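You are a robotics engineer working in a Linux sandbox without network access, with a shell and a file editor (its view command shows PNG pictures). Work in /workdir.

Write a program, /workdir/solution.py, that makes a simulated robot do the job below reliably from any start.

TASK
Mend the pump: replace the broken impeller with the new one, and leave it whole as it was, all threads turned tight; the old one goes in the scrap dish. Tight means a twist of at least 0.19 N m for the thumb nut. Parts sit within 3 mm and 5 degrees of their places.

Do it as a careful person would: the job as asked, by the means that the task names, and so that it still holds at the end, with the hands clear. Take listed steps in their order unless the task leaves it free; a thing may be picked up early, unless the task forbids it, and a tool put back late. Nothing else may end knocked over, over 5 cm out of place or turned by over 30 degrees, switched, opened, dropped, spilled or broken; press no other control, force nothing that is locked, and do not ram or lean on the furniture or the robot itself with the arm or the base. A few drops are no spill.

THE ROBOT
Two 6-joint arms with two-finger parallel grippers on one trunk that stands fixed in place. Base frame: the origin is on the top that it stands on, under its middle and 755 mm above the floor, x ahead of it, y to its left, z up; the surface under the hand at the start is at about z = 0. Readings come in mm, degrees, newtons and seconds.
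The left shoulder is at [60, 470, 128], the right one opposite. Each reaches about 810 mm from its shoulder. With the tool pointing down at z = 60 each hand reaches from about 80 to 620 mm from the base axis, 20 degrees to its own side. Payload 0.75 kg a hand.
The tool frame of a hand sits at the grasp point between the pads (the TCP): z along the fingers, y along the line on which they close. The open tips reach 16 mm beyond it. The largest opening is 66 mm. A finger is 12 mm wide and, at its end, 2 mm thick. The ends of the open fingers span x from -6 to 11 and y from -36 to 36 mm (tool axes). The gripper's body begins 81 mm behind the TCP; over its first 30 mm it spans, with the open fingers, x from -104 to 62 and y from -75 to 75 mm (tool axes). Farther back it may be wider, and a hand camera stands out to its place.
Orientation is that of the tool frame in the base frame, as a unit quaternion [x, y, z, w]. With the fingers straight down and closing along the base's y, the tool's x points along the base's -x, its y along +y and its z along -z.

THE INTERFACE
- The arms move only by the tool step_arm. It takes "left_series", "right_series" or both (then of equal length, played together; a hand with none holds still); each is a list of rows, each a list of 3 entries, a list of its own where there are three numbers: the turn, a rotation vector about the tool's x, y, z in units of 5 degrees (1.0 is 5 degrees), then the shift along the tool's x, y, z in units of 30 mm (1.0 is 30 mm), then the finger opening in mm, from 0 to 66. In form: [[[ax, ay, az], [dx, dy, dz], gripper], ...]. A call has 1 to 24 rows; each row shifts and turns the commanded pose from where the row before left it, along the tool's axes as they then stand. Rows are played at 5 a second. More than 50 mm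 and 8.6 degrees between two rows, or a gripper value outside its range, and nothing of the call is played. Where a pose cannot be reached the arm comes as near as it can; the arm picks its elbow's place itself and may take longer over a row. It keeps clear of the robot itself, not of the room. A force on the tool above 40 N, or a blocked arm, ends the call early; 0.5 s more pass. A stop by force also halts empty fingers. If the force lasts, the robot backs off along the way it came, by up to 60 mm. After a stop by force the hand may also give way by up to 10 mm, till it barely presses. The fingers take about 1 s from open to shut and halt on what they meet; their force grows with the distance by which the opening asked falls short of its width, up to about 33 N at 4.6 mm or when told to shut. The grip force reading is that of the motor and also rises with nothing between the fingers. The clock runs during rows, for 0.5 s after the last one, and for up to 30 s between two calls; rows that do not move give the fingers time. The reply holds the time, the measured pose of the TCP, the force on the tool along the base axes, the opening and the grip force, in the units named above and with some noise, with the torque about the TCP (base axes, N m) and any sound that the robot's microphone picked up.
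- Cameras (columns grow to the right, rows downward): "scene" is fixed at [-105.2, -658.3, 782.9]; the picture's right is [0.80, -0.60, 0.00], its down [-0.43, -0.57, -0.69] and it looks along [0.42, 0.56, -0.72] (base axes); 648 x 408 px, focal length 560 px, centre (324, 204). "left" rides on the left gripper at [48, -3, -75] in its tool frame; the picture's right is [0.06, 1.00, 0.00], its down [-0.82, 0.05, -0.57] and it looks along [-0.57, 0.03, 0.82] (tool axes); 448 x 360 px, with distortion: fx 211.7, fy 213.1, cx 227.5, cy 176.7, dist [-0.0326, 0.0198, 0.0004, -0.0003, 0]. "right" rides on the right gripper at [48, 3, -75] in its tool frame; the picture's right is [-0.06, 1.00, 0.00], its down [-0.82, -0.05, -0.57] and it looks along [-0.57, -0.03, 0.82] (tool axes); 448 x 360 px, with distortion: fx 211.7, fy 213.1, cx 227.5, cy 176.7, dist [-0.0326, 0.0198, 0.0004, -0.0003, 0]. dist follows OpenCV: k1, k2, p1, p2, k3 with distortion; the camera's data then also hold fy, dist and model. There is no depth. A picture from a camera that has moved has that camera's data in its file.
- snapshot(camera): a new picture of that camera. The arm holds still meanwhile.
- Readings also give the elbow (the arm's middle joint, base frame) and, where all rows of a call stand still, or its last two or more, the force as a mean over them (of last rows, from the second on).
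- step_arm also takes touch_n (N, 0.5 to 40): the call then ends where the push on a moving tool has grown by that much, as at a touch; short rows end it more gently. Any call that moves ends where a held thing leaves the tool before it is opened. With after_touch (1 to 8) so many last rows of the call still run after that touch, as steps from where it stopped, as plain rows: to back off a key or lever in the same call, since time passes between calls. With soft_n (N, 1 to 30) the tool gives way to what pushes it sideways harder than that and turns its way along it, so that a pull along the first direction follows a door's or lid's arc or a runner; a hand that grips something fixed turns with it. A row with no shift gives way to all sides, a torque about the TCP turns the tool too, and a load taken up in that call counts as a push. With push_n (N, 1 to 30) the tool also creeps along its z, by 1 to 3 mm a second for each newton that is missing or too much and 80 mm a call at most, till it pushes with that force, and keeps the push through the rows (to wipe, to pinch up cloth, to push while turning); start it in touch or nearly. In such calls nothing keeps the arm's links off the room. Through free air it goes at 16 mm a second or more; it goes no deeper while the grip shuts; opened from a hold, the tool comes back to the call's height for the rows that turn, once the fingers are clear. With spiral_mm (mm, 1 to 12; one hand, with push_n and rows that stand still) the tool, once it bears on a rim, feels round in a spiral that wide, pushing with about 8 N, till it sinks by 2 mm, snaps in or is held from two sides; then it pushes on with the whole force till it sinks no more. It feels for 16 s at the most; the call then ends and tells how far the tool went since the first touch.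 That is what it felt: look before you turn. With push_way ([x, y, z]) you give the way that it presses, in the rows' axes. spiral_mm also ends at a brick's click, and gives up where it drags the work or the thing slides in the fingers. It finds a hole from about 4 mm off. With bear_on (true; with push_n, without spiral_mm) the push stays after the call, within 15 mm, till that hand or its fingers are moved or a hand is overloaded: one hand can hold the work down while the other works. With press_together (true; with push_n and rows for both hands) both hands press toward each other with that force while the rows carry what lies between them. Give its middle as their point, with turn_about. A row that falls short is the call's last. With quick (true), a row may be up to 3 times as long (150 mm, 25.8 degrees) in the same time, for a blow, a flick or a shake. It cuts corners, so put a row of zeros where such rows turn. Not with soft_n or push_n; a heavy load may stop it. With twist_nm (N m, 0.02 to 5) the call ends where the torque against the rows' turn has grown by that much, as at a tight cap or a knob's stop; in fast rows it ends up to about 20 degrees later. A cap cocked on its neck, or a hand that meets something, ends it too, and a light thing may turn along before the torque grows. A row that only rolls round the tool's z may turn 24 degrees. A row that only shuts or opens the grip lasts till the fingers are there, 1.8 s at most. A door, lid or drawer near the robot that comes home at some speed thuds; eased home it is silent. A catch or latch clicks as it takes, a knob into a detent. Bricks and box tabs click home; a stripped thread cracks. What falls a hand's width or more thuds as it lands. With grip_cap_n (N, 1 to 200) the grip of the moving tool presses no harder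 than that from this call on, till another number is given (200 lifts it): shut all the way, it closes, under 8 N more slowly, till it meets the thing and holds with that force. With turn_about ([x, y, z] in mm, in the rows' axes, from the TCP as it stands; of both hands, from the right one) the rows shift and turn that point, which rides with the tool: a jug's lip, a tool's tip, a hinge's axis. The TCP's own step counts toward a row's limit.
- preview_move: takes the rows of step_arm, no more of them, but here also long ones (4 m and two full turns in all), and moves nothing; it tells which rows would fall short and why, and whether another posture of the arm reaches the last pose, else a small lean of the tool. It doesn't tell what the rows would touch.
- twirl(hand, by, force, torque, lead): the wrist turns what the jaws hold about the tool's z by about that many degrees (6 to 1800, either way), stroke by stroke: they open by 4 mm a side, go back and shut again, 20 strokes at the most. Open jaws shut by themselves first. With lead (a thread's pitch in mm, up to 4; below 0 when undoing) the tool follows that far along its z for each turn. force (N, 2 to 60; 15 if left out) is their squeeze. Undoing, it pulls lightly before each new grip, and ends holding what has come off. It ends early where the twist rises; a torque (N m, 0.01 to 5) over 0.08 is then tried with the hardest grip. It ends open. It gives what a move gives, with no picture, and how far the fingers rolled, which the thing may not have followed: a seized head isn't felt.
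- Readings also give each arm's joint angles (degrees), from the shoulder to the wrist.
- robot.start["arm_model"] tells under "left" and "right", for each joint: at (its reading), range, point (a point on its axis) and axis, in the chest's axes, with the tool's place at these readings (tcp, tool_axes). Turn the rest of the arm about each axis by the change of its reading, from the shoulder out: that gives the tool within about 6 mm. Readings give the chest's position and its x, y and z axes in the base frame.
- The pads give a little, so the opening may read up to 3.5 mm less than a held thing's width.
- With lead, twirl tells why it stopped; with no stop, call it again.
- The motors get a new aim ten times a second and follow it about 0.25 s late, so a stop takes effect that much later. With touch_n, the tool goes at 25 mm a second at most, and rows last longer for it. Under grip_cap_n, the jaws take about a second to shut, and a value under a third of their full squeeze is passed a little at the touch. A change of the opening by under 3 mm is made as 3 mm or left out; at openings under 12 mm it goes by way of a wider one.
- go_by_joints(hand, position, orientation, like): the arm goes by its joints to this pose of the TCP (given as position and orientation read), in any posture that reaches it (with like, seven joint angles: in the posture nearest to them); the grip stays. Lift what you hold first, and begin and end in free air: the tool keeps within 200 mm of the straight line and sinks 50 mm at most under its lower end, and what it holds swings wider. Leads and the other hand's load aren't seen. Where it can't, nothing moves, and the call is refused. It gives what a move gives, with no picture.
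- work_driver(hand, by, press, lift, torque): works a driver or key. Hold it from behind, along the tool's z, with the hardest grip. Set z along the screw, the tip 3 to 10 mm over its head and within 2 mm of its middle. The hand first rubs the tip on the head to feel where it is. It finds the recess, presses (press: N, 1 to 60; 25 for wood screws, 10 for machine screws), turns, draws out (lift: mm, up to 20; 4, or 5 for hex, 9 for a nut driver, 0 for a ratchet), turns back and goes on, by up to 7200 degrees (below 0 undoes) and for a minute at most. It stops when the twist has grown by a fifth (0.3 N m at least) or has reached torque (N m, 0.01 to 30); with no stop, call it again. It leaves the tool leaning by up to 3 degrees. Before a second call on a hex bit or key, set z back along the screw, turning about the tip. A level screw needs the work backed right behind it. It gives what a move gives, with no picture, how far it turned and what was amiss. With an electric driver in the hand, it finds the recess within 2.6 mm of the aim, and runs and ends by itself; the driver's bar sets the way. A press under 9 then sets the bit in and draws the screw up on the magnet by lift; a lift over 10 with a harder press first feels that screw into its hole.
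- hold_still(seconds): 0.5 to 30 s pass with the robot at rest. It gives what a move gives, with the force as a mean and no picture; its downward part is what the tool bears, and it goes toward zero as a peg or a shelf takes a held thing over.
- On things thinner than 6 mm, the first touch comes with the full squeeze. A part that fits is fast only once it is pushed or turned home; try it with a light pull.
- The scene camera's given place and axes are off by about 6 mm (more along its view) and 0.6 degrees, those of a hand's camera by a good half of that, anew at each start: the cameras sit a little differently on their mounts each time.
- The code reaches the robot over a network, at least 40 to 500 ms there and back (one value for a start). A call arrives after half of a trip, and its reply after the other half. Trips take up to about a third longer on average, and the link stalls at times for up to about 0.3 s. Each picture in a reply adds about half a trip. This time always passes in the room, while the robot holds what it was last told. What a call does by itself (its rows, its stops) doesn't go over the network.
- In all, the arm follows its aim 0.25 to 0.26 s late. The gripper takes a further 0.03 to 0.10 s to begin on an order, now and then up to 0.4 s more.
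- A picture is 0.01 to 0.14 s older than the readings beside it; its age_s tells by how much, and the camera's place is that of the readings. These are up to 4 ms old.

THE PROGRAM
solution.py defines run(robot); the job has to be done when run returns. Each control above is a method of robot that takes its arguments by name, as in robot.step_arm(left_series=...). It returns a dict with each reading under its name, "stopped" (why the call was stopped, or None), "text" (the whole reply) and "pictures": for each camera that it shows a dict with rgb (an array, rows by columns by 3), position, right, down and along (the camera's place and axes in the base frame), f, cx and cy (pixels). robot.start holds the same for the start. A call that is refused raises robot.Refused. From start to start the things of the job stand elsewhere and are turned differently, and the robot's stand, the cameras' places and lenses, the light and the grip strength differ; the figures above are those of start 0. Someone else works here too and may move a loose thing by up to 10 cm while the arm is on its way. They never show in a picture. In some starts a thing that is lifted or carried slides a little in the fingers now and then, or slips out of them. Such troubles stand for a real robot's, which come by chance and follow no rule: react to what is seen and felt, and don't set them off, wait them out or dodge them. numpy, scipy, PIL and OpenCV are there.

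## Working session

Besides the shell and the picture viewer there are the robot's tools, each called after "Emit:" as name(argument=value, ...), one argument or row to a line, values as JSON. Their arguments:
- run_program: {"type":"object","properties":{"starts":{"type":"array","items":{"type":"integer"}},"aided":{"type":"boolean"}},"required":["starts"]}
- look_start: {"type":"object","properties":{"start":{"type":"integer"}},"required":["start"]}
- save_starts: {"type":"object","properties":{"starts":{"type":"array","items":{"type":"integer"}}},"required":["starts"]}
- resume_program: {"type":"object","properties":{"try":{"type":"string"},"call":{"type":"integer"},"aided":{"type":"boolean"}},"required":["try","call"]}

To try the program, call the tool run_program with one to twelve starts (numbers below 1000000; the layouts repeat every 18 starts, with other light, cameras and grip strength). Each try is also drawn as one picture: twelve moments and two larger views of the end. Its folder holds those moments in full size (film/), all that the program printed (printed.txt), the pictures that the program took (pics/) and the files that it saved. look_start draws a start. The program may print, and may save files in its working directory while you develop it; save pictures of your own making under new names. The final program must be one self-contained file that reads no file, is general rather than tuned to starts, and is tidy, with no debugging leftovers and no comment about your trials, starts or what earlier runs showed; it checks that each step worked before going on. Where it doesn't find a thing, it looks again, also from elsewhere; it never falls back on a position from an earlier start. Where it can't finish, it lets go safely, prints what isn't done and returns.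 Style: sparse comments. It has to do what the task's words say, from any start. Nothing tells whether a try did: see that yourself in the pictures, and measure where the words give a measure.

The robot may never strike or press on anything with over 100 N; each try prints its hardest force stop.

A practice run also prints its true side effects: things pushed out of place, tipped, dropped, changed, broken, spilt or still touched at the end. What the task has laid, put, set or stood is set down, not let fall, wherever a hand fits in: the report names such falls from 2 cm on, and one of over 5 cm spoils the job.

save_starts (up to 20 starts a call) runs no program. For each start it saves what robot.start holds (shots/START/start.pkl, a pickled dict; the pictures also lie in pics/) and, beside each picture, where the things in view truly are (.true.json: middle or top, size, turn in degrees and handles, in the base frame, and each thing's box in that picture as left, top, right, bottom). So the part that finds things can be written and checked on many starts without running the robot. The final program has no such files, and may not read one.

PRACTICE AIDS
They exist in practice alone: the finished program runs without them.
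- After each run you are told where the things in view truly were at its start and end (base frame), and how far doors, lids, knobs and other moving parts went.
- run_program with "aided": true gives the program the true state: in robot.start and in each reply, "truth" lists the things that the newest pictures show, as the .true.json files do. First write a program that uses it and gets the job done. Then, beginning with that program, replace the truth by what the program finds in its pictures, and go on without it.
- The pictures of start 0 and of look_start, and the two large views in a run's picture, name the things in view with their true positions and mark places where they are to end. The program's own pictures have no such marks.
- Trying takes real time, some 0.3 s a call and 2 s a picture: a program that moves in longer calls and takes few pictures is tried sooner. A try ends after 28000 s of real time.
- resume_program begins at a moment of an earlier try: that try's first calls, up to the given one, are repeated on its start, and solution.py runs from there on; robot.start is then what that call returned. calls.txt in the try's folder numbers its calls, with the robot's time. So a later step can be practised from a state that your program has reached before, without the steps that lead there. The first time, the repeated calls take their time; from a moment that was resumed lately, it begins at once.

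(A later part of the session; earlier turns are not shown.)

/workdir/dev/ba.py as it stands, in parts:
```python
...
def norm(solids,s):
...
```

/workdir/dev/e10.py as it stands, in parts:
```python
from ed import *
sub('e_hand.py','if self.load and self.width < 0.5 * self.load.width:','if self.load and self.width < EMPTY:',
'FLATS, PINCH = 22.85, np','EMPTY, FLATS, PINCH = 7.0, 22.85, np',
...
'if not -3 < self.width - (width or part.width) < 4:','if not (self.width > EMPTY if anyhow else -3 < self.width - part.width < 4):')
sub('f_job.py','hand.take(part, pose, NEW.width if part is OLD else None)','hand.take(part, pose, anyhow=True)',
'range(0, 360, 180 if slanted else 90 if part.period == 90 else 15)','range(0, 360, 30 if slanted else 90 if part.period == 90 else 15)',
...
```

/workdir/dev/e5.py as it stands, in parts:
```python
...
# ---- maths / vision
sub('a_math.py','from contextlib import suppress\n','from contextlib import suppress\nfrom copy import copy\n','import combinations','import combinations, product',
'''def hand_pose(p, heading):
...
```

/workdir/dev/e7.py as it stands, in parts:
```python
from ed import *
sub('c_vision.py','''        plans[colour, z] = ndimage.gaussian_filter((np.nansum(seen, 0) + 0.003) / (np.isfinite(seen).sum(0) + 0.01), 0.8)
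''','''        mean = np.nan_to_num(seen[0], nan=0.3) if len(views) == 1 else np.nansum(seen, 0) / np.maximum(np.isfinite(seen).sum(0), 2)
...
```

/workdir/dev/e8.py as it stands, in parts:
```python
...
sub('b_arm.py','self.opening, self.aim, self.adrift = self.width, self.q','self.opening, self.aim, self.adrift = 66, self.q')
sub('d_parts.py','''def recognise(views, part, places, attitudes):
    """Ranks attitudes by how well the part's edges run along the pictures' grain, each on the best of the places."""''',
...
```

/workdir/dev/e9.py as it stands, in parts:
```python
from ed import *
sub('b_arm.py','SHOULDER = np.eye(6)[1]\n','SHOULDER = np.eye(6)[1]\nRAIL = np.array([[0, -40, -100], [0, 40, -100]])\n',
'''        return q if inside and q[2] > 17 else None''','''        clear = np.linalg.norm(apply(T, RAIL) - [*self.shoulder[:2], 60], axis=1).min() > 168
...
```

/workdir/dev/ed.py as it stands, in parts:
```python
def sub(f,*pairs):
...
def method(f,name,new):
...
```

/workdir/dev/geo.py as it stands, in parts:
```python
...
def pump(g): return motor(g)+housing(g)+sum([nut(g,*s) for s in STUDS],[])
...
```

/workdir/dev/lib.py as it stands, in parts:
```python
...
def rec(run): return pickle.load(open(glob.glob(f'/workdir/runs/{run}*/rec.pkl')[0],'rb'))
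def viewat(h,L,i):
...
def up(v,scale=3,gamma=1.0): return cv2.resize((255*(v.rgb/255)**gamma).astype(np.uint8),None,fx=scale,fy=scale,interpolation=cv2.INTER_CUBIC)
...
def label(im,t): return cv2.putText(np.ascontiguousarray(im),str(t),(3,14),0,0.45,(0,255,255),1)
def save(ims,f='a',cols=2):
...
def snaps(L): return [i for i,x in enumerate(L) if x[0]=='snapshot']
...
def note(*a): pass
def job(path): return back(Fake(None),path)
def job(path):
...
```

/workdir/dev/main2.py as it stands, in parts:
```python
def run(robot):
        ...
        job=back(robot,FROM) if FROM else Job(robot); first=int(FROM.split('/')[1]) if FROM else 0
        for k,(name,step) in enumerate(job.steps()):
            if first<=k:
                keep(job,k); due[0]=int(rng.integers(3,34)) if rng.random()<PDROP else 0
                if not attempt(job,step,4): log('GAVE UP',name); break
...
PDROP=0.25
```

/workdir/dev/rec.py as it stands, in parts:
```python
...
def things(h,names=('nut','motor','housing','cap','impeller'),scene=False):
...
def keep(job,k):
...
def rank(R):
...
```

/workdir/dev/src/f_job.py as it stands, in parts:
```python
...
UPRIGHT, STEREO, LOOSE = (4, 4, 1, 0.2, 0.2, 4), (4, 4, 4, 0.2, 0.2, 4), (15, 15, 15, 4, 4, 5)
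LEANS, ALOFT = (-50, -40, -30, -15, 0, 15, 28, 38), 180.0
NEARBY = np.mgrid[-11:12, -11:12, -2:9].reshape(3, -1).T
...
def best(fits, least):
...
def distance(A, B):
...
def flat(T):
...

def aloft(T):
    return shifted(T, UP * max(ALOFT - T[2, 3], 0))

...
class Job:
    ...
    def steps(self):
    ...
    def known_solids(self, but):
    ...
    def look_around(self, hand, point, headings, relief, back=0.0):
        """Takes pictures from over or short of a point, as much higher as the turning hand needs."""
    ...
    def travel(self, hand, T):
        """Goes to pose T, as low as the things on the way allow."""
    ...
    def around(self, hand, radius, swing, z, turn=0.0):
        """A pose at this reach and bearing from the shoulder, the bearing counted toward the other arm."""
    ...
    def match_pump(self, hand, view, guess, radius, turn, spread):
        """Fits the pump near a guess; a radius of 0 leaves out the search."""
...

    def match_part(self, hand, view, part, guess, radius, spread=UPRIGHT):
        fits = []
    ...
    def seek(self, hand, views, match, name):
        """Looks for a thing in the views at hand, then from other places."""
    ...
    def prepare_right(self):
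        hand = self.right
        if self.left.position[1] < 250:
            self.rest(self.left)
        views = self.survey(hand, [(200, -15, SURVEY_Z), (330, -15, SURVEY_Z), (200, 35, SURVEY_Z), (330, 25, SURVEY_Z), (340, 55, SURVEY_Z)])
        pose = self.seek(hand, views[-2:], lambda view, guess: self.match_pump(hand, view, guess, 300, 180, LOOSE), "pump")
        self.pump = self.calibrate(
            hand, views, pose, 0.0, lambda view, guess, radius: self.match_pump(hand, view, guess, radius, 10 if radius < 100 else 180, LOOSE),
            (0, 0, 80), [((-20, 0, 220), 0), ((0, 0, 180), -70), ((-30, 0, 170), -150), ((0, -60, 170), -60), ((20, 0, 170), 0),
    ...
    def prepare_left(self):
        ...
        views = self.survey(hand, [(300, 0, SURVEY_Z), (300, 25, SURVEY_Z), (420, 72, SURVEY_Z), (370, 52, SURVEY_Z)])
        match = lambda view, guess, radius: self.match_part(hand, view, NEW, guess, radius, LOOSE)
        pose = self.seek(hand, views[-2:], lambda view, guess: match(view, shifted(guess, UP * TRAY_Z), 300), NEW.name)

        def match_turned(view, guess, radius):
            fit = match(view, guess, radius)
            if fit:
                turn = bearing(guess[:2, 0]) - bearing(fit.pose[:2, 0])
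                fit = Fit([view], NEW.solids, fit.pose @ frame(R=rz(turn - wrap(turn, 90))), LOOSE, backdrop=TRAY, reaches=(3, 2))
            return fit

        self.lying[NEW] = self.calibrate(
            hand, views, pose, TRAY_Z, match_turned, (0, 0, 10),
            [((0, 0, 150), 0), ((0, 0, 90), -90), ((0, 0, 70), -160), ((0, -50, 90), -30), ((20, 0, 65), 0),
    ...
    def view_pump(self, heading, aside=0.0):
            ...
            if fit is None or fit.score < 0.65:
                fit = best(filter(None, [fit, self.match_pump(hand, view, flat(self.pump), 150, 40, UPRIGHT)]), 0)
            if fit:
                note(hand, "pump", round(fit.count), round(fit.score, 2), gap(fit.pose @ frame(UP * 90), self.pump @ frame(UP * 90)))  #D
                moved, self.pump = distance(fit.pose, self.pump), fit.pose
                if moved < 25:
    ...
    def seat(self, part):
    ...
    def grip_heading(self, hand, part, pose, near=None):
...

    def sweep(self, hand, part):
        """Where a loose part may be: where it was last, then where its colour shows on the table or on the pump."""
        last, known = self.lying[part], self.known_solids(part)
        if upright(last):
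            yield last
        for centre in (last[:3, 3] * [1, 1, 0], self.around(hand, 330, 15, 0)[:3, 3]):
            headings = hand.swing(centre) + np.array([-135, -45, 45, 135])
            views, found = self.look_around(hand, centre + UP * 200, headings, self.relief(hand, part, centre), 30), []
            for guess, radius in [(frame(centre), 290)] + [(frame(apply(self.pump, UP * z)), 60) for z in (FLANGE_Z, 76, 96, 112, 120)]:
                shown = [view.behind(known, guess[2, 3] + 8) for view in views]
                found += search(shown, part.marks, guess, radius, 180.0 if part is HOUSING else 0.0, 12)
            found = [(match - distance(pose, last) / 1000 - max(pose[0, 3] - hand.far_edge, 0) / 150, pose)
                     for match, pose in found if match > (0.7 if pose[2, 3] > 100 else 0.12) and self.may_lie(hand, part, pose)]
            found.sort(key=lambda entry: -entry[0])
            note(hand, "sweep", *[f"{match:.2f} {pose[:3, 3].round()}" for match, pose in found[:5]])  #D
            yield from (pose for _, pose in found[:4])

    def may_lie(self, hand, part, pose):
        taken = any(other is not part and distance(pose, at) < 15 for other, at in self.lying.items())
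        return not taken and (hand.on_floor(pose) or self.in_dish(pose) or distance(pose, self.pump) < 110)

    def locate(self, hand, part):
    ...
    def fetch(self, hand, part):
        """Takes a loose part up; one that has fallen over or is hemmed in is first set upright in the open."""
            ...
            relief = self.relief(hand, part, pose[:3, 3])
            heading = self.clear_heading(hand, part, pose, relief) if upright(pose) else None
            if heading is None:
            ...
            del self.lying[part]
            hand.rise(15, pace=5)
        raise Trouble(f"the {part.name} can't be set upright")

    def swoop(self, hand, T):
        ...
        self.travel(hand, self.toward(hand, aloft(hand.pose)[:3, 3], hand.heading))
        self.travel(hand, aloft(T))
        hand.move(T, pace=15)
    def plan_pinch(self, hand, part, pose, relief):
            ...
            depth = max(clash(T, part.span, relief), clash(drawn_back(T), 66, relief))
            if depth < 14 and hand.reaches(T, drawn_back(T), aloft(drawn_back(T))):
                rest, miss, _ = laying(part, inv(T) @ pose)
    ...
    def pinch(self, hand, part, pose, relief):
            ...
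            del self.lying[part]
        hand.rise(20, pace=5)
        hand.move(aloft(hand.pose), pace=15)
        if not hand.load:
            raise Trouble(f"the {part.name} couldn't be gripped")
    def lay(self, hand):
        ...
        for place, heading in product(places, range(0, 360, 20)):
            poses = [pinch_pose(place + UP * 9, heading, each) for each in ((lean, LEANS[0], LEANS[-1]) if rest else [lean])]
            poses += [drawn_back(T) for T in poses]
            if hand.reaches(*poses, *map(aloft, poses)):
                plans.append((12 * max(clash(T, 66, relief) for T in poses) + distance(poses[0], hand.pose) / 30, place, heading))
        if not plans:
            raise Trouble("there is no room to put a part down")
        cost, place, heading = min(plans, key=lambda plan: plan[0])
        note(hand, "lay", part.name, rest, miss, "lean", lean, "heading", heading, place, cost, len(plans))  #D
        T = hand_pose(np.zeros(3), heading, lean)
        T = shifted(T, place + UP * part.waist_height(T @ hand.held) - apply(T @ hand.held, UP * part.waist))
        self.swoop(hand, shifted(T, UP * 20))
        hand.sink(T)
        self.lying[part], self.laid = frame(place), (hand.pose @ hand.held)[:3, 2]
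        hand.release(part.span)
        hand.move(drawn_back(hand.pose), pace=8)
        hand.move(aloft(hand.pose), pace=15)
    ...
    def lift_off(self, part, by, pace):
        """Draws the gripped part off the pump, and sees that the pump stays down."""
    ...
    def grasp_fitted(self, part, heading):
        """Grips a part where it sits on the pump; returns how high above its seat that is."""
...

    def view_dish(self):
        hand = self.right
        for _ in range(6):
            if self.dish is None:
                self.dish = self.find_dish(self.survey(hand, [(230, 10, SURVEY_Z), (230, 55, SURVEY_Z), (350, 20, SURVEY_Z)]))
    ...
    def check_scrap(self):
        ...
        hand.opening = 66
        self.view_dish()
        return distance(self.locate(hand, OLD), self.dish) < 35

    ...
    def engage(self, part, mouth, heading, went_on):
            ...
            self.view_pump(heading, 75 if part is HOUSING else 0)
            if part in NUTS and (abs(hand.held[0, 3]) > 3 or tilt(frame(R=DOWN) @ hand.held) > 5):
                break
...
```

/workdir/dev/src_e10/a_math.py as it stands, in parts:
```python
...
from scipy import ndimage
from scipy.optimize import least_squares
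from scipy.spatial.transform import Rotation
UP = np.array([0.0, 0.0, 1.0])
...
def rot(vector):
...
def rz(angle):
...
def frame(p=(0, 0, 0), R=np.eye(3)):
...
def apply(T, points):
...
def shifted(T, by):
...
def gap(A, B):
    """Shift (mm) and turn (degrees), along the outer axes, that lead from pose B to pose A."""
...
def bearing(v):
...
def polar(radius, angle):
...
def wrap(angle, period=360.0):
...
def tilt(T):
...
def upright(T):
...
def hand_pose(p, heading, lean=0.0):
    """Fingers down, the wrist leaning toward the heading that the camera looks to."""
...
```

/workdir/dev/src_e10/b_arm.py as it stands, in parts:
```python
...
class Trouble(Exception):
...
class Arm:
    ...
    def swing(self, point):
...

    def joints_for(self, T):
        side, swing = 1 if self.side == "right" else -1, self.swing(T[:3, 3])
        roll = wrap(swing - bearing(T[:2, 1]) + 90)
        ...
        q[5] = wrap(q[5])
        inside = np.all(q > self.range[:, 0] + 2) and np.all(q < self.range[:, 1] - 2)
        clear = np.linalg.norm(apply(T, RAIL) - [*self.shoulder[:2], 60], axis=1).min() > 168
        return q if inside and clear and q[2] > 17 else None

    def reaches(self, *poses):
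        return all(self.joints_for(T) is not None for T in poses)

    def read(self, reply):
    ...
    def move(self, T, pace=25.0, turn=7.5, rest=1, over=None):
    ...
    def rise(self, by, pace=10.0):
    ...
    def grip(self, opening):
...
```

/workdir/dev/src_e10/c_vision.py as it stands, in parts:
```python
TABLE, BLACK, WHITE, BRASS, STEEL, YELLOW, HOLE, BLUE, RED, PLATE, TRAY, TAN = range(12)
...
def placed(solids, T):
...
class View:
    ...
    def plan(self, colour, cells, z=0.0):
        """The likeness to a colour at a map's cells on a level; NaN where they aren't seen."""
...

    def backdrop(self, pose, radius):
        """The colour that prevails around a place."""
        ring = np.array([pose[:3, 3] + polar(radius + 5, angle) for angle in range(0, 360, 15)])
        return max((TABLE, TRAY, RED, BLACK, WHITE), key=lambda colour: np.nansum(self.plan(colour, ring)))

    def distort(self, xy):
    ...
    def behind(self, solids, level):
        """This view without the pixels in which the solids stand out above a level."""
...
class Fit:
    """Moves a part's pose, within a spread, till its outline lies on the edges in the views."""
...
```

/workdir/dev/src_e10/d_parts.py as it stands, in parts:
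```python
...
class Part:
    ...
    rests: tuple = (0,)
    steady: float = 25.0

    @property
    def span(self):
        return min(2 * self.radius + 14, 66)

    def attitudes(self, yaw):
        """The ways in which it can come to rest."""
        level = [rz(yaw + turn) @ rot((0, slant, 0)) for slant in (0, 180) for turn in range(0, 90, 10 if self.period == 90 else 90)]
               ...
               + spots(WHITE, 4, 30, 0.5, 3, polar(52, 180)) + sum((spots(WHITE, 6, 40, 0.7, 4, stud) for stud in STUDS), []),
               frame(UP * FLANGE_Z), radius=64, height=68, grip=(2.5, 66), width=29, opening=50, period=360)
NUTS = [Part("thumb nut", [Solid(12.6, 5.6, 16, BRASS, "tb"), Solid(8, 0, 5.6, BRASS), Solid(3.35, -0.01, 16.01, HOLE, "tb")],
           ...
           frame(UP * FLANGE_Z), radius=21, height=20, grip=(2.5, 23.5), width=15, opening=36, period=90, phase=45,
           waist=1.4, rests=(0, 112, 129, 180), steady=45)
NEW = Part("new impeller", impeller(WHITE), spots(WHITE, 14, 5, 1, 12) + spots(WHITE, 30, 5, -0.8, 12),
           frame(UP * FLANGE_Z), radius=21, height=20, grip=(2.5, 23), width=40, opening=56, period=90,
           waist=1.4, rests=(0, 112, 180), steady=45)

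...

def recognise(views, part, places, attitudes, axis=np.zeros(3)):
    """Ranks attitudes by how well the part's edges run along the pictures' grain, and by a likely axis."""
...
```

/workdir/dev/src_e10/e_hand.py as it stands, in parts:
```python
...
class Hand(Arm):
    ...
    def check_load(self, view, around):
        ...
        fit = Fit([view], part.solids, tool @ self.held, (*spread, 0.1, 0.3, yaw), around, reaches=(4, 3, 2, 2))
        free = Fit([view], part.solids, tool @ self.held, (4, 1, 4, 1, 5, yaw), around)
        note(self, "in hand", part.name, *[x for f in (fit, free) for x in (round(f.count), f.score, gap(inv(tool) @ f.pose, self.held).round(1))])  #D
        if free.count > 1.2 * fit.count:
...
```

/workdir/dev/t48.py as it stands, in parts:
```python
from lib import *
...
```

View /workdir/pics/a.png

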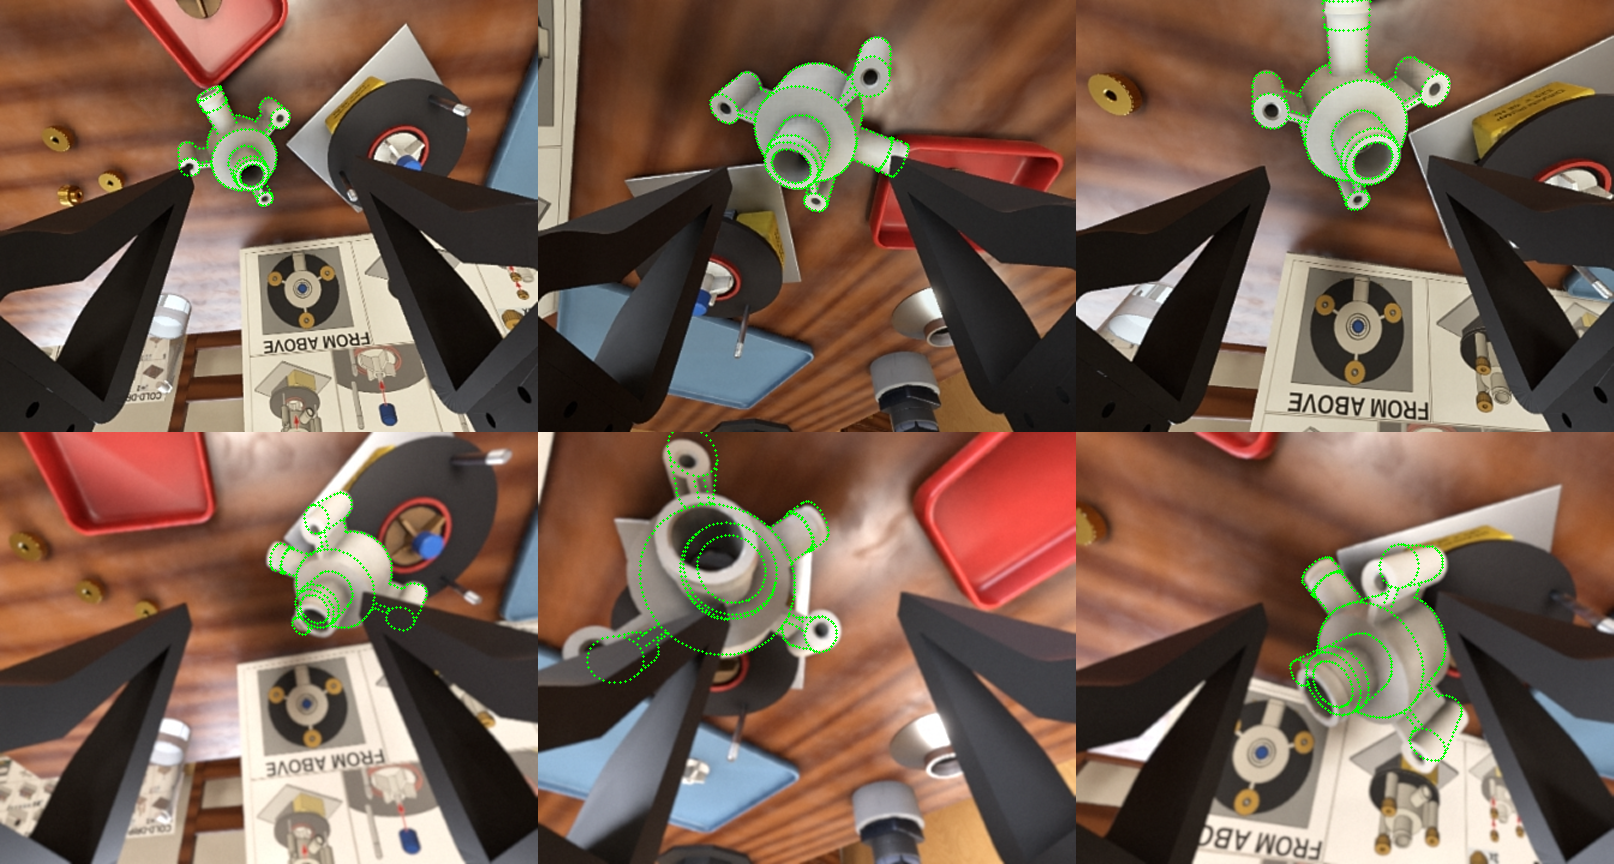

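```bash
cd /workdir/dev; python3 t48.py 026_start123 518 541 7 | cut -c1-130; cat > t53.py <<'E'
from lib import *
run='026_start123'; L=rec(run); J=job(run+'/7'); h=J.right
S=[i for i in snaps(L) if 510<i<545]; print(S)
for i in S: print(i,[(t['name'][-7:],np.round(t['centre']).tolist(),round(t['yaw'],1),t['tilt']) for t in L[i][2]['truth'] if 'worn' in t['name'] or 'scrap' in t['name'] or 'broken' in t['name']])
save([label(up(viewat(h,L,i),1.2),i) for i in (515,532,534)],cols=3)
E
python3 t53.py; grep -h -A12 "take broken" ../runs/023*/log.txt | grep -E "take broken|in hand broken|sunk" | cut -c9-120 | head -36
```

```text
518 3 o 36.0 p [ 379.3 -610.5   45.6] q5 -5 w 36.0 F [ 4. -0.  6.] tw 0.03 
519 2 o 36.0 p [ 379.1 -610.4   45.5] q5 -5 w 36.0 F [ 4. -1. -1.] tw 0.04 
520 6 o 36.0 p [ 378.1 -611.2   23.1] q5 -5 w 36.0 F [ 4. -1.  6.] tw -0.09 
521 2 o 36.0 p [ 376.9 -610.4   23.1] q5 -5 w 36.0 F [13. -7. -3.] tw 0.01 
522 2 o 36.0 p [ 376.7 -610.3   23.8] q5 -5 w 36.0 F [ 1. -0. -9.] tw -0.02 
523 2 o 36.0 p [ 377.6 -611.2   24.2] q5 -5 w 36.0 F [-0.  0. -0.] tw -0.05 
524 1 o 0.0 p [ 377.8 -611.3   24.4] q5 -5 w 16.8 F [ 0. -1.  0.] tw -0.05 
525 4 o 0.0 p [ 377.8 -611.1   38.3] q5 -5 w 16.8 F [ -2.   1. -10.] tw -0.05 
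526 24 o 0.0 p [ 292.  -405.7  162.4] q5 -63 w 15.0 F [ 2.  0. -8.] tw -0.04 
527 11 o 0.0 p [ 246.1 -301.7  189.5] q5 -86 w 15.0 F [-6. -7. -7.] tw -0.0 
529 1 o 0 p [ 245.9 -301.4  189.5] q5 -86 w 15.0 F [-4. -2. -5.] tw -0.06 
530 24 o 0.0 p [ 248.2 -301.   188.6] q5 87 w 14.8 F [-7. -8. -4.] tw 0.01 
531 2 o 0.0 p [ 248.3 -300.4  188.8] q5 94 w 14.8 F [-6. -8. -5.] tw 0.06 
533 14 o 0.0 p [ 245.6 -300.3   71.3] q5 4 w 14.8 F [2. 1. 6.] tw -0.08 
535 10 o 0.0 p [ 249.9 -297.4   33.2] q5 3 w 14.5 F [-2.  1. 18.] tw 0.05 
536 5 o 0.0 p [ 251.9 -296.3   32.3] q5 2 w 14.2 F [-4.  2. 29.] tw 0.03 
537 1 o 0.0 p [ 253.  -295.7   32.1] q5 2 w 14.2 F [-6. -6.  7.] tw -0.08 
538 1 o 36.0 p [ 253.4 -296.    32.1] q5 2 w 36.2 F [2. 0. 0.] tw -0.05 
539 6 o 36.0 p [ 254.4 -296.7   77.2] q5 2 w 36.2 F [  0.  -0. -10.] tw -0.05 
540 14 o 66.0 p [ 245.1 -301.8  191.3] q5 94 w 66.0 F [-1. -1. -9.] tw 0.01 
[513, 515, 516, 528, 532, 534, 541, 544]
r take broken impeller [3.1 -0.27 22.53] |Fz 4 Tz -0.03 w 16.4
r in hand broken impeller 56 0.86 [-0.1 0.4 0 0 0 -0.] 66 0.99 [-0.4 0.4 0.6 -1.1 -0.9 0.3] |Fz 8 Tz -0.01 w 15.
r sunk 3 [1.49 1.74 1.6 0.3 -0.4 -0.74] |Fz 35 Tz -0.29 w 15.2
r take broken impeller [1.94 0.36 22.27] |Fz -1 Tz 0.0 w 15.8
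r in hand broken impeller 57 0.95 [1. 0.4 0 -0.1 0.1 -0.] 57 0.96 [0.9 0.4 0.5 -0.6 -0.3 -0.] |Fz 7 Tz -0.06 w 1
r sunk 3 [1.94 1.09 1.37 0.1 -0.64 -0.39] |Fz 38 Tz -0.27 w 15.5
r take broken impeller [1.75 0.12 22.07] |Fz -1 Tz -0.02 w 16.2
r in hand broken impeller 57 0.76 [1.6 -0.4 0 -0.1 0 2.5] 68 0.92 [1.7 -0.3 -0.1 -2. -0.5 1.] |Fz 6 Tz -0.08 w 1
r sunk 3 [1.55 0.97 1.48 0.37 -0.32 -0.4] |Fz 35 Tz -0.14 w 15.8
r take broken impeller [2.15 -0.41 22.4] |Fz -0 Tz 0.03 w 16.8
r in hand broken impeller 56 0.92 [-0.2 0.2 0 0.1 0.1 -2.1] 57 0.94 [-0.5 0.1 0.7 0.3 0.4 -1.5] |Fz 5 Tz -0.04 w
r sunk 0 [0.45 1.12 2.03 0.01 -0.28 -0.12] |Fz 20 Tz 0.0 w 15.8
r take broken impeller [2.44 0.79 22.53] |Fz 8 Tz -0.01 w 15.9
r in hand broken impeller 53 0.85 [-0.3 0.4 0 -0.1 0 -0.] 53 0.86 [-0.3 0.4 0.1 -0.8 -0.5 -0.] |Fz 7 Tz -0.05 w 
r sunk 3 [1.93 1.67 0.37 -0.05 -0.27 -0.62] |Fz 31 Tz -0.21 w 15.4
r take broken impeller [2.33 -0.31 22.23] |Fz 0 Tz -0.01 w 16.6
r in hand broken impeller 36 0.67 [-1.9 -1.3 0 0.1 -0.1 1.5] 57 1.0 [-0.6 -0.7 -2.8 -1. -1. 1.1] |Fz 7 Tz 0.05 w
r sunk 3 [2.54 1.8 0.85 0.37 -0.55 -0.24] |Fz 26 Tz -0.18 w 16.3
r take broken impeller [3.14 -0.14 22.83] |Fz 9 Tz -0.02 w 16.3
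r in hand broken impeller 57 0.9 [0.2 0 0 0 -0.1 0.] 64 0.99 [0.3 0.1 -0.4 -1. -1. -0.4] |Fz 7 Tz -0.03 w 15.8
r sunk 3 [0.57 0.61 0.57 0.15 -0.06 -0.31] |Fz 29 Tz -0.11 w 15.8
r take broken impeller [3.03 -0.27 23.62] |Fz 9 Tz 0.0 w 15.6
r in hand broken impeller 53 0.91 [0.3 -0.5 0 -0.2 0.1 0.] 57 0.98 [0.5 -0.4 -0.4 -1.2 0.4 -0.1] |Fz 7 Tz -0.04 
r sunk 3 [2.15 1.29 -0.02 0.29 -0.41 -0.65] |Fz 27 Tz -0.16 w 15.3
r take broken impeller [3.34 -0.5 23.59] |Fz -1 Tz 0.0 w 15.1
r in hand broken impeller 50 0.88 [-0.6 -0.6 0 -0.2 0.2 0.2] 58 1.0 [-0.8 -0.4 0.6 -2.2 0.6 1.4] |Fz 6 Tz 0.04 w
r sunk 3 [2.58 0.93 0.67 0.03 -0.47 -0.57] |Fz 29 Tz -0.12 w 14.8
r take broken impeller [2.58 0.13 23.5] |Fz -1 Tz 0.02 w 15.1
r in hand broken impeller 54 0.83 [1.6 0.2 0.1 -0.1 0.1 0.8] 61 0.93 [1.1 0.2 1.2 -0.7 0.2 0.5] |Fz 7 Tz -0.03 w
r sunk 3 [0.39 1.25 1.34 0.13 -0.36 -0.46] |Fz 32 Tz -0.31 w 15.1
r take broken impeller [2.68 -0.56 22.36] |Fz 8 Tz -0.02 w 16.5
r in hand broken impeller 61 0.93 [0.1 0 0 -0.1 0.1 -0.3] 67 0.98 [0.6 0.3 -0.7 -1.5 0 -0.4] |Fz 6 Tz 0.03 w 15.
r sunk 3 [0.02 -0.27 -0.23 -0.24 0.01 -0.61] |Fz 22 Tz -0.07 w 15.8
r take broken impeller [2.41 0.04 22.45] |Fz 3 Tz -0.02 w 16.6
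r in hand broken impeller 45 0.82 [-1.4 -0.3 0 0.1 -0.1 1.3] 59 1.0 [0.2 0.3 -2.7 -1.5 -0.2 1.4] |Fz 6 Tz -0.03 
r sunk 3 [0 0.64 -0.72 -0.07 0.05 0.08] |Fz 23 Tz -0.06 w 16.2Traceback (most recent call last):
  File "/workdir/dev/t53.py", line 4, in <module>
    for i in S: print(i,[(t['name'][-7:],np.round(t['centre']).tolist(),round(t['yaw'],1),t['tilt']) for t in L[i][2]['truth'] if 'worn' in t['name'] or 'scrap' in t['name'] or 'broken' in t['name']])
                                                  ~^^^^^^^^^^
KeyError: 'centre'
```

View /workdir/pics/a.png

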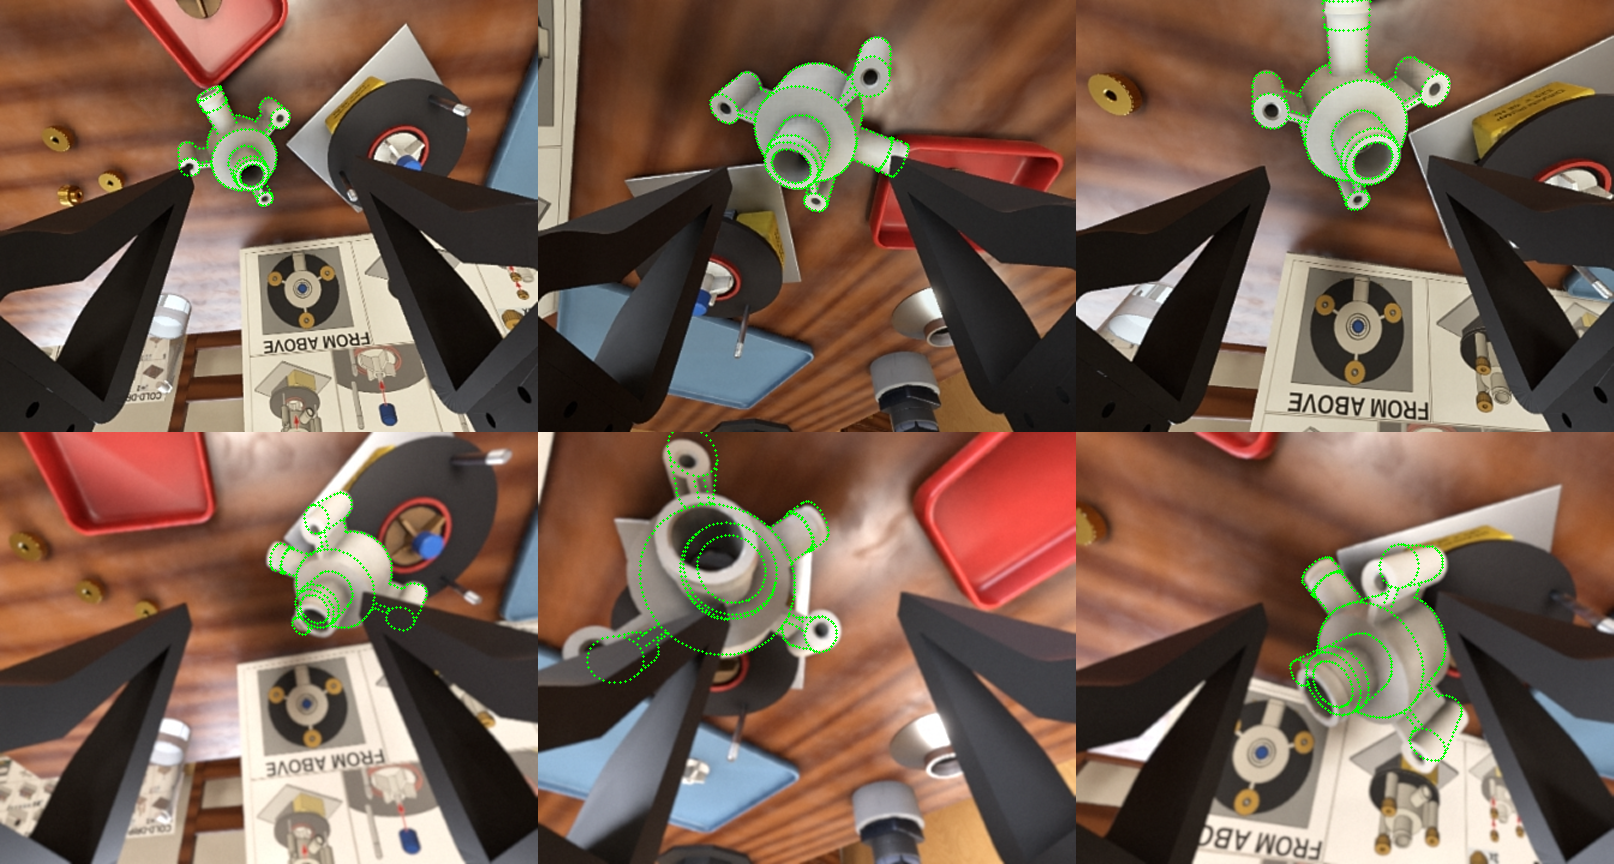

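```bash
cd /workdir/dev; cat ed.py; cat > e11.py <<'E'
from ed import *
sub('a_math.py','from scipy.optimize import least_squares','from scipy.optimize import differential_evolution, least_squares')
sub('b_arm.py','''    def joints_for(self, T):
''','''    def joints_for(self, T, margin=0.0):
''','''np.all(q > self.range[:, 0] + 2) and np.all(q < self.range[:, 1] - 2)''','''np.all(q > self.range[:, 0] + margin) and np.all(q < self.range[:, 1] - margin)''',
'''.min() > 168
        return q if inside and clear and q[2] > 17 else None''','''.min() > 162 + 3 * margin
        return q if inside and clear and q[2] > 13 + 2 * margin else None''',
'''self.joints_for(T) is not None for T in poses''','''self.joints_for(T, 2.0) is not None for T in poses''')
sub('c_vision.py','''    def backdrop(self, pose, radius):
        """The colour that prevails around a place."""
        ring = np.array([pose[:3, 3] + polar(radius + 5, angle) for angle in range(0, 360, 15)])
        return max((TABLE, TRAY, RED, BLACK, WHITE), key=lambda colour: np.nansum(self.plan(colour, ring)))
''','''    def backdrop(self, part, pose):
        """The colour, other than its own, that prevails around a part."""
        ring = np.array([pose[:3, 3] + polar(part.radius + 5, angle) for angle in range(0, 360, 15)])
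        return max({TABLE, TRAY, RED, BLACK, WHITE} - {part.colour}, key=lambda colour: np.nansum(self.plan(colour, ring)))
''')
sub('d_parts.py','''    steady: float = 25.0

''','''    steady: float = 25.0
    evidence: float = 13.0

    @property
    def colour(self):
        return self.solids[0].colour

''','width=29, opening=50, period=360)','width=29, opening=50, period=360, waist=54)',
'rests=(0, 112, 129, 180), steady=45)','rests=(0, 112, 129, 180), steady=45, evidence=30)',
'rests=(0, 112, 180), steady=45)','rests=(0, 112, 180), steady=45, evidence=30)',
'''def recognise(views''','''def find_housing(views, near):
    """The housing's pose near a place, at whatever height and slant it has come to rest, or None."""
    points, weights = (np.array([mark[k] for mark in HOUSING.marks]) for k in (1, 2))

    def unpack(x):
        R = rot(x[..., 3:] * [1, 1, 0]) @ rot(x[..., 3:] * UP)
        return x[..., :3] - R[..., 2] * HOUSING.height / 2, R

    def mismatch(x):
        foot, R = unpack(x.T)
        seen = [view.plan(WHITE, points @ R.transpose(0, 2, 1) + foot[:, None]) for view in views]
        return -np.nan_to_num(seen, nan=0.4).mean(0) @ weights

    for seed, slant in enumerate((5, 50, 50, 110, 110)):
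        bounds = [*(near[:2, None] + [-45, 45]), (30, 140), (-slant, slant), (-slant, slant), (-190, 190)]
        x = differential_evolution(mismatch, bounds, maxiter=150, popsize=60, seed=seed, polish=False, updating="deferred", vectorized=True).x
        fit = Fit(views, HOUSING.solids, frame(*unpack(x)), np.full(6, 15), reaches=(10, 7, 5, 3, 2, 2))
        if fit.score > 0.6:
            return fit.pose
    return None


def recognise(views''')
sub('e_hand.py','''        free = Fit([view], part.solids, tool @ self.held, (4, 1, 4, 1, 5, yaw), around)
''','''        free = max((Fit([view], part.solids, tool @ self.held @ frame(R=rz(turn)), (4, 1, 4, 1, 5, yaw), around)
                    for turn in ((0, -6, 6) if part is HOUSING else [0])), key=lambda fit: fit.count)
''')
method('f_job.py','match_part','''    def match_impeller(self, view, guess, radius):
        """Fits the new impeller near a guess, turned as nearly like it as its vanes allow."""
        fits = []
        for score, pose in search([view], NEW.marks, guess, radius, count=4):
            if score > 0.4:
                disc = Fit([view], NEW.solids[:3], pose, LOOSE, backdrop=view.backdrop(NEW, pose))
                fits.append(Fit([view], NEW.solids, align_vanes(view, disc.pose), LOOSE, backdrop=view.backdrop(NEW, pose), reaches=(5, 3, 2, 2)))
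        fit = best(fits, 12)
        if fit:
            turn = bearing(guess[:2, 0]) - bearing(fit.pose[:2, 0])
            fit = Fit([view], NEW.solids, fit.pose @ frame(R=rz(turn - wrap(turn, 90))), LOOSE, backdrop=TRAY, reaches=(3, 2))
        return fit
''')
method('f_job.py','examine','''    def look_down(self, hand, part, place):
        """Takes pictures to four sides from high over a place."""
        headings = hand.swing(place) + np.array([-135, -45, 45, 135])
        return self.look_around(hand, place * [1, 1, 0] + UP * 200, headings, self.relief(hand, part, place), 30)

    def identify(self, hand, part, guess):
        """Two or more pictures of a small part near a guess, and the pose that they show, if any."""
        place, heading, known = guess[:3, 3], self.grip_heading(hand, part, guess), self.known_solids(part)
        relief, aside = self.relief(hand, part, place), 110 if wrap(heading - hand.swing(place)) < 0 else -110
        views = self.look_around(hand, place + UP * (part.height + 55), (heading + aside, heading), relief)
        views = [view.behind(known, place[2] + 8) for view in views]
        match, near = search(views, part.marks, guess, 30, count=1)[0]
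        if match < 0.08:
            return views, None
        places, attitudes = near[:3, 3] + NEARBY, part.attitudes(bearing(guess[:2, 0]))
        ranked = recognise(views, part, places, attitudes, self.laid)
        note(hand, "recognised", part.name, match, gap(near, guess)[:2], rank(ranked), things(hand, (part.name[-3:],)))  #D
        if part.evidence - 13 < ranked[0][0] < 5 + max(score for score, pose in ranked if not upright(pose)):
            headings = bearing(ranked[0][1][:2, 2]) + np.array([0, 180])
            views += [view.behind(known, place[2] + 8) for view in self.look_around(hand, near[:3, 3] + UP * 50, headings, relief, 50)]
            ranked = recognise(views, part, places, attitudes, self.laid)
            note(hand, "recognised", rank(ranked))  #D
        score, pose = ranked[0]
        return views, pose if score > part.evidence else None

    def examine(self, hand, part, guess):
        """The pose in which a loose part lies near a guess, or None if it isn't there."""
        if part is HOUSING:
            views = self.look_down(hand, part, guess[:3, 3])
            pose = find_housing(views, guess[:3, 3])
            note(hand, "housing", pose is not None and (pose[:3, 3], tilt(pose)))  #D
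        else:
            views, pose = self.identify(hand, part, guess)
        if pose is None or tilt(pose) > 5:
            return pose
        pose = frame(pose[:3, 3], rz(bearing(pose[:2, 0])))
        fit = Fit(views, part.solids, pose, STEREO, backdrop=views[0].backdrop(part, pose), reaches=(5, 3, 2, 2))
        note(hand, "found", part.name, round(fit.count), round(fit.score, 2), gap(fit.pose, pose)[[0, 1, 2, 5]], fit.pose[:3, 3])  #D
        return fit.pose if fit.score > 0.5 else pose
''')
method('f_job.py','sweep','''    def sweep(self, hand, part):
        """Where a loose part may be: where it was last, then where its colour shows on the table or on the pump."""
        last, known = self.lying[part], self.known_solids(part)
        levels = (FLANGE_Z, 76, 96, 112, 120) if part.radius < 20 else [FLANGE_Z]
        if upright(last):
            yield last
        for centre in (last[:3, 3] * [1, 1, 0], self.around(hand, 330, 15, 0)[:3, 3]):
            views, found = self.look_down(hand, part, centre), []
            for guess, radius in [(frame(centre), 290)] + [(frame(apply(self.pump, UP * z)), 60) for z in levels]:
                shown = [view.behind(known, guess[2, 3] + (4 if part.colour == WHITE else 8)) for view in views]
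                found += search(shown, part.marks, guess, radius, 180.0 if part is HOUSING else 0.0, 12)
            found = [(match - distance(pose, last) / 1000 - max(pose[0, 3] - hand.far_edge, 0) / 150, pose)
                     for match, pose in found if match > (0.7 if pose[2, 3] > 100 else 0.12) and self.may_lie(hand, part, pose)]
            found.sort(key=lambda entry: -entry[0])
            note(hand, "sweep", *[f"{match:.2f} {pose[:3, 3].round()}" for match, pose in found[:5]])  #D
            for _ in range(5):
                if found:
                    guess = found[0][1]
                    yield guess
                    found = [(match, pose) for match, pose in found if np.linalg.norm(gap(pose, guess)[:3]) > min(part.radius, 40)]
''')
sub('f_job.py','''        match = lambda view, guess, radius: self.match_part(hand, view, NEW, guess, radius, LOOSE)
        pose = self.seek(hand, views[-2:], lambda view, guess: match(view, shifted(guess, UP * TRAY_Z), 300), NEW.name)

        def match_turned(view, guess, radius):
            fit = match(view, guess, radius)
            if fit:
                turn = bearing(guess[:2, 0]) - bearing(fit.pose[:2, 0])
                fit = Fit([view], NEW.solids, fit.pose @ frame(R=rz(turn - wrap(turn, 90))), LOOSE, backdrop=TRAY, reaches=(3, 2))
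            return fit

''','''        pose = self.seek(hand, views[-2:], lambda view, guess: self.match_impeller(view, shifted(guess, UP * TRAY_Z), 300), NEW.name)
''','TRAY_Z, match_turned,','TRAY_Z, self.match_impeller,',
'''                fit = best(filter(None, [fit, self.match_pump(hand, view, flat(self.pump), 150, 40, UPRIGHT)]), 0)
''','''                fit = best(filter(None, [fit, self.match_pump(hand, view, flat(self.pump), 150, 40, UPRIGHT)]), 0)
            if fit is None and HOUSING in self.fitted:
                fit = best([Fit([view], MOTOR, flat(self.pump), UPRIGHT, placed(HOUSING.solids, self.seat(HOUSING)))], 70)
''',
'''relief) if upright(pose) else None''','''relief) if tilt(pose) < 5 else None''',
'''            hand.rise(15, pace=5)
        raise Trouble(f"the {part.name} can't be set upright")''','''            hand.rise(15 if pose[2, 3] < 30 else 60, pace=5)
        raise Trouble(f"the {part.name} can't be set upright")''',
'''hand.reaches(T, drawn_back(T), aloft(drawn_back(T))):''','''hand.reaches(T, drawn_back(T), aloft(T, part), aloft(drawn_back(T))):''',
'''        hand.rise(20, pace=5)
        hand.move(aloft(hand.pose), pace=15)
        if not hand.load:''','''        hand.rise(20, pace=5)
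        hand.move(aloft(hand.pose, part), pace=10)
        if not hand.load:''',
'''def aloft(T):
    return shifted(T, UP * max(ALOFT - T[2, 3], 0))''','''def aloft(T, load=None):
    return shifted(T, UP * max(ALOFT + 50 * (load is HOUSING) - T[2, 3], 0))''',
'''        self.travel(hand, aloft(T))''','''        self.travel(hand, aloft(T, hand.load))''',
'''            poses = [pinch_pose(place + UP * 9, heading, each) for each in ((lean, LEANS[0], LEANS[-1]) if rest else [lean])]
            poses += [drawn_back(T) for T in poses]
            if hand.reaches(*poses, *map(aloft, poses)):
                plans.append((12 * max(clash(T, 66, relief) for T in poses) + distance(poses[0], hand.pose) / 30, place, heading))
''','''            T = hand_pose(np.zeros(3), heading, lean)
            T = shifted(T, place + UP * part.waist_height(T @ hand.held) - apply(T @ hand.held, UP * part.waist))
            poses = [T] + [pinch_pose(place + UP * 9, heading, each) for each in (LEANS[0], LEANS[-1]) if rest]
            poses += [drawn_back(pose) for pose in poses]
            if hand.reaches(*poses, *map(aloft, poses), aloft(T, part), shifted(T, -UP * 9)):
                plans.append((12 * max(clash(pose, 66, relief) for pose in poses) + distance(T, hand.pose) / 30, place, T))
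''','''        cost, place, heading = min(plans, key=lambda plan: plan[0])
        note(hand, "lay", part.name, rest, miss, "lean", lean, "heading", heading, place, cost, len(plans))  #D
        T = hand_pose(np.zeros(3), heading, lean)
        T = shifted(T, place + UP * part.waist_height(T @ hand.held) - apply(T @ hand.held, UP * part.waist))
''','''        _, place, T = min(plans, key=lambda plan: plan[0])
        note(hand, "lay", part.name, rest, miss, "lean", lean, "heading", bearing(-T[:2, 0]), place, _, len(plans))  #D
''',
'''        hand = self.right
        if OLD in self.fitted:
            self.grasp_fitted(OLD, hand.swing(self.pump[:3, 3]))
            self.lift_off(OLD, 35, 4)
        self.fetch(hand, OLD)
        place = self.view_dish()
''','''        hand, place = self.right, self.view_dish()
        if OLD in self.fitted:
            self.grasp_fitted(OLD, hand.swing(self.pump[:3, 3]))
            self.lift_off(OLD, 35, 4)
        self.fetch(hand, OLD)
''',
'''if part in NUTS and (abs(hand.held[0, 3]) > 3 or tilt''','''if part in NUTS and (abs(hand.held[0, 3]) > 3 or abs(hand.held[2, 3] - part.grip[1]) > 5 or tilt''',
'''    def view_dish(self):
        hand = self.right
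''','''    def view_dish(self):
        hand = self.right
        hand.opening = 0 if hand.load else 66
''','''        hand = self.right
        hand.opening = 66
        self.view_dish()
        return distance(self.locate(hand, OLD), self.dish) < 35''','''        self.view_dish()
        return distance(self.locate(self.right, OLD), self.dish) < 35''')
E
python3 e11.py && ./mk.sh && grep -n "match_part\|backdrop(" src/*.py | cut -c1-140
```

```text
def sub(f,*pairs):
    s=open('/workdir/dev/src/'+f).read()
    for a,b in zip(pairs[::2],pairs[1::2]):
        assert s.count(a)==1,(s.count(a),a)
        s=s.replace(a,b)
    open('/workdir/dev/src/'+f,'w').write(s)
def method(f,name,new):
    s=open('/workdir/dev/src/'+f).read(); a=s.index('    def '+name+'(')
    ends=[e for e in (s.find('\n\n    def ',a),s.find('\n\n    # ',a),s.find('\n\n    @',a),s.find('\n\n\n',a)) if e>0]
    b=min(ends)+1 if ends else len(s)
    if not new: b+=1
    open('/workdir/dev/src/'+f,'w').write(s[:a]+new+s[b:])
src/c_vision.py:128:    def backdrop(self, part, pose):
src/f_job.py:150:                disc = Fit([view], NEW.solids[:3], pose, LOOSE, backdrop=view.backdrop(NEW, pose))
src/f_job.py:151:                fits.append(Fit([view], NEW.solids, align_vanes(view, disc.pose), LOOSE, backdrop=view.backdrop(NEW, pose),
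src/f_job.py:348:        fit = Fit(views, part.solids, pose, STEREO, backdrop=views[0].backdrop(part, pose), reaches=(5, 3, 2, 2))
```

```bash
cd /workdir/dev; python3 - <<'E'
from ed import *
sub('f_job.py','if np.linalg.norm(gap(pose, guess)[:3]) > min(part.radius, 40)]','if pose[2, 3] != guess[2, 3] or distance(pose, guess) > 0.6 * part.radius]')
s=open('main2.py').read()
s=s.replace('''        for k,(name,step) in enumerate(job.steps()):
            if first<=k:
                keep(job,k); due[0]=int(rng.integers(3,34)) if rng.random()<PDROP else 0''','''        for k in (0,2,3,4,5,11,5,11):
            name,step=job.steps()[k]
            if first<=k:
                keep(job,k); due[0]=int(rng.integers(14,36) if k==5 else rng.integers(10,40)) if k in (5,11) else 0''')
open('main3.py','w').write(s)
E
MAIN=main3.py ./mk.sh 5
```

```text
(no output)
```

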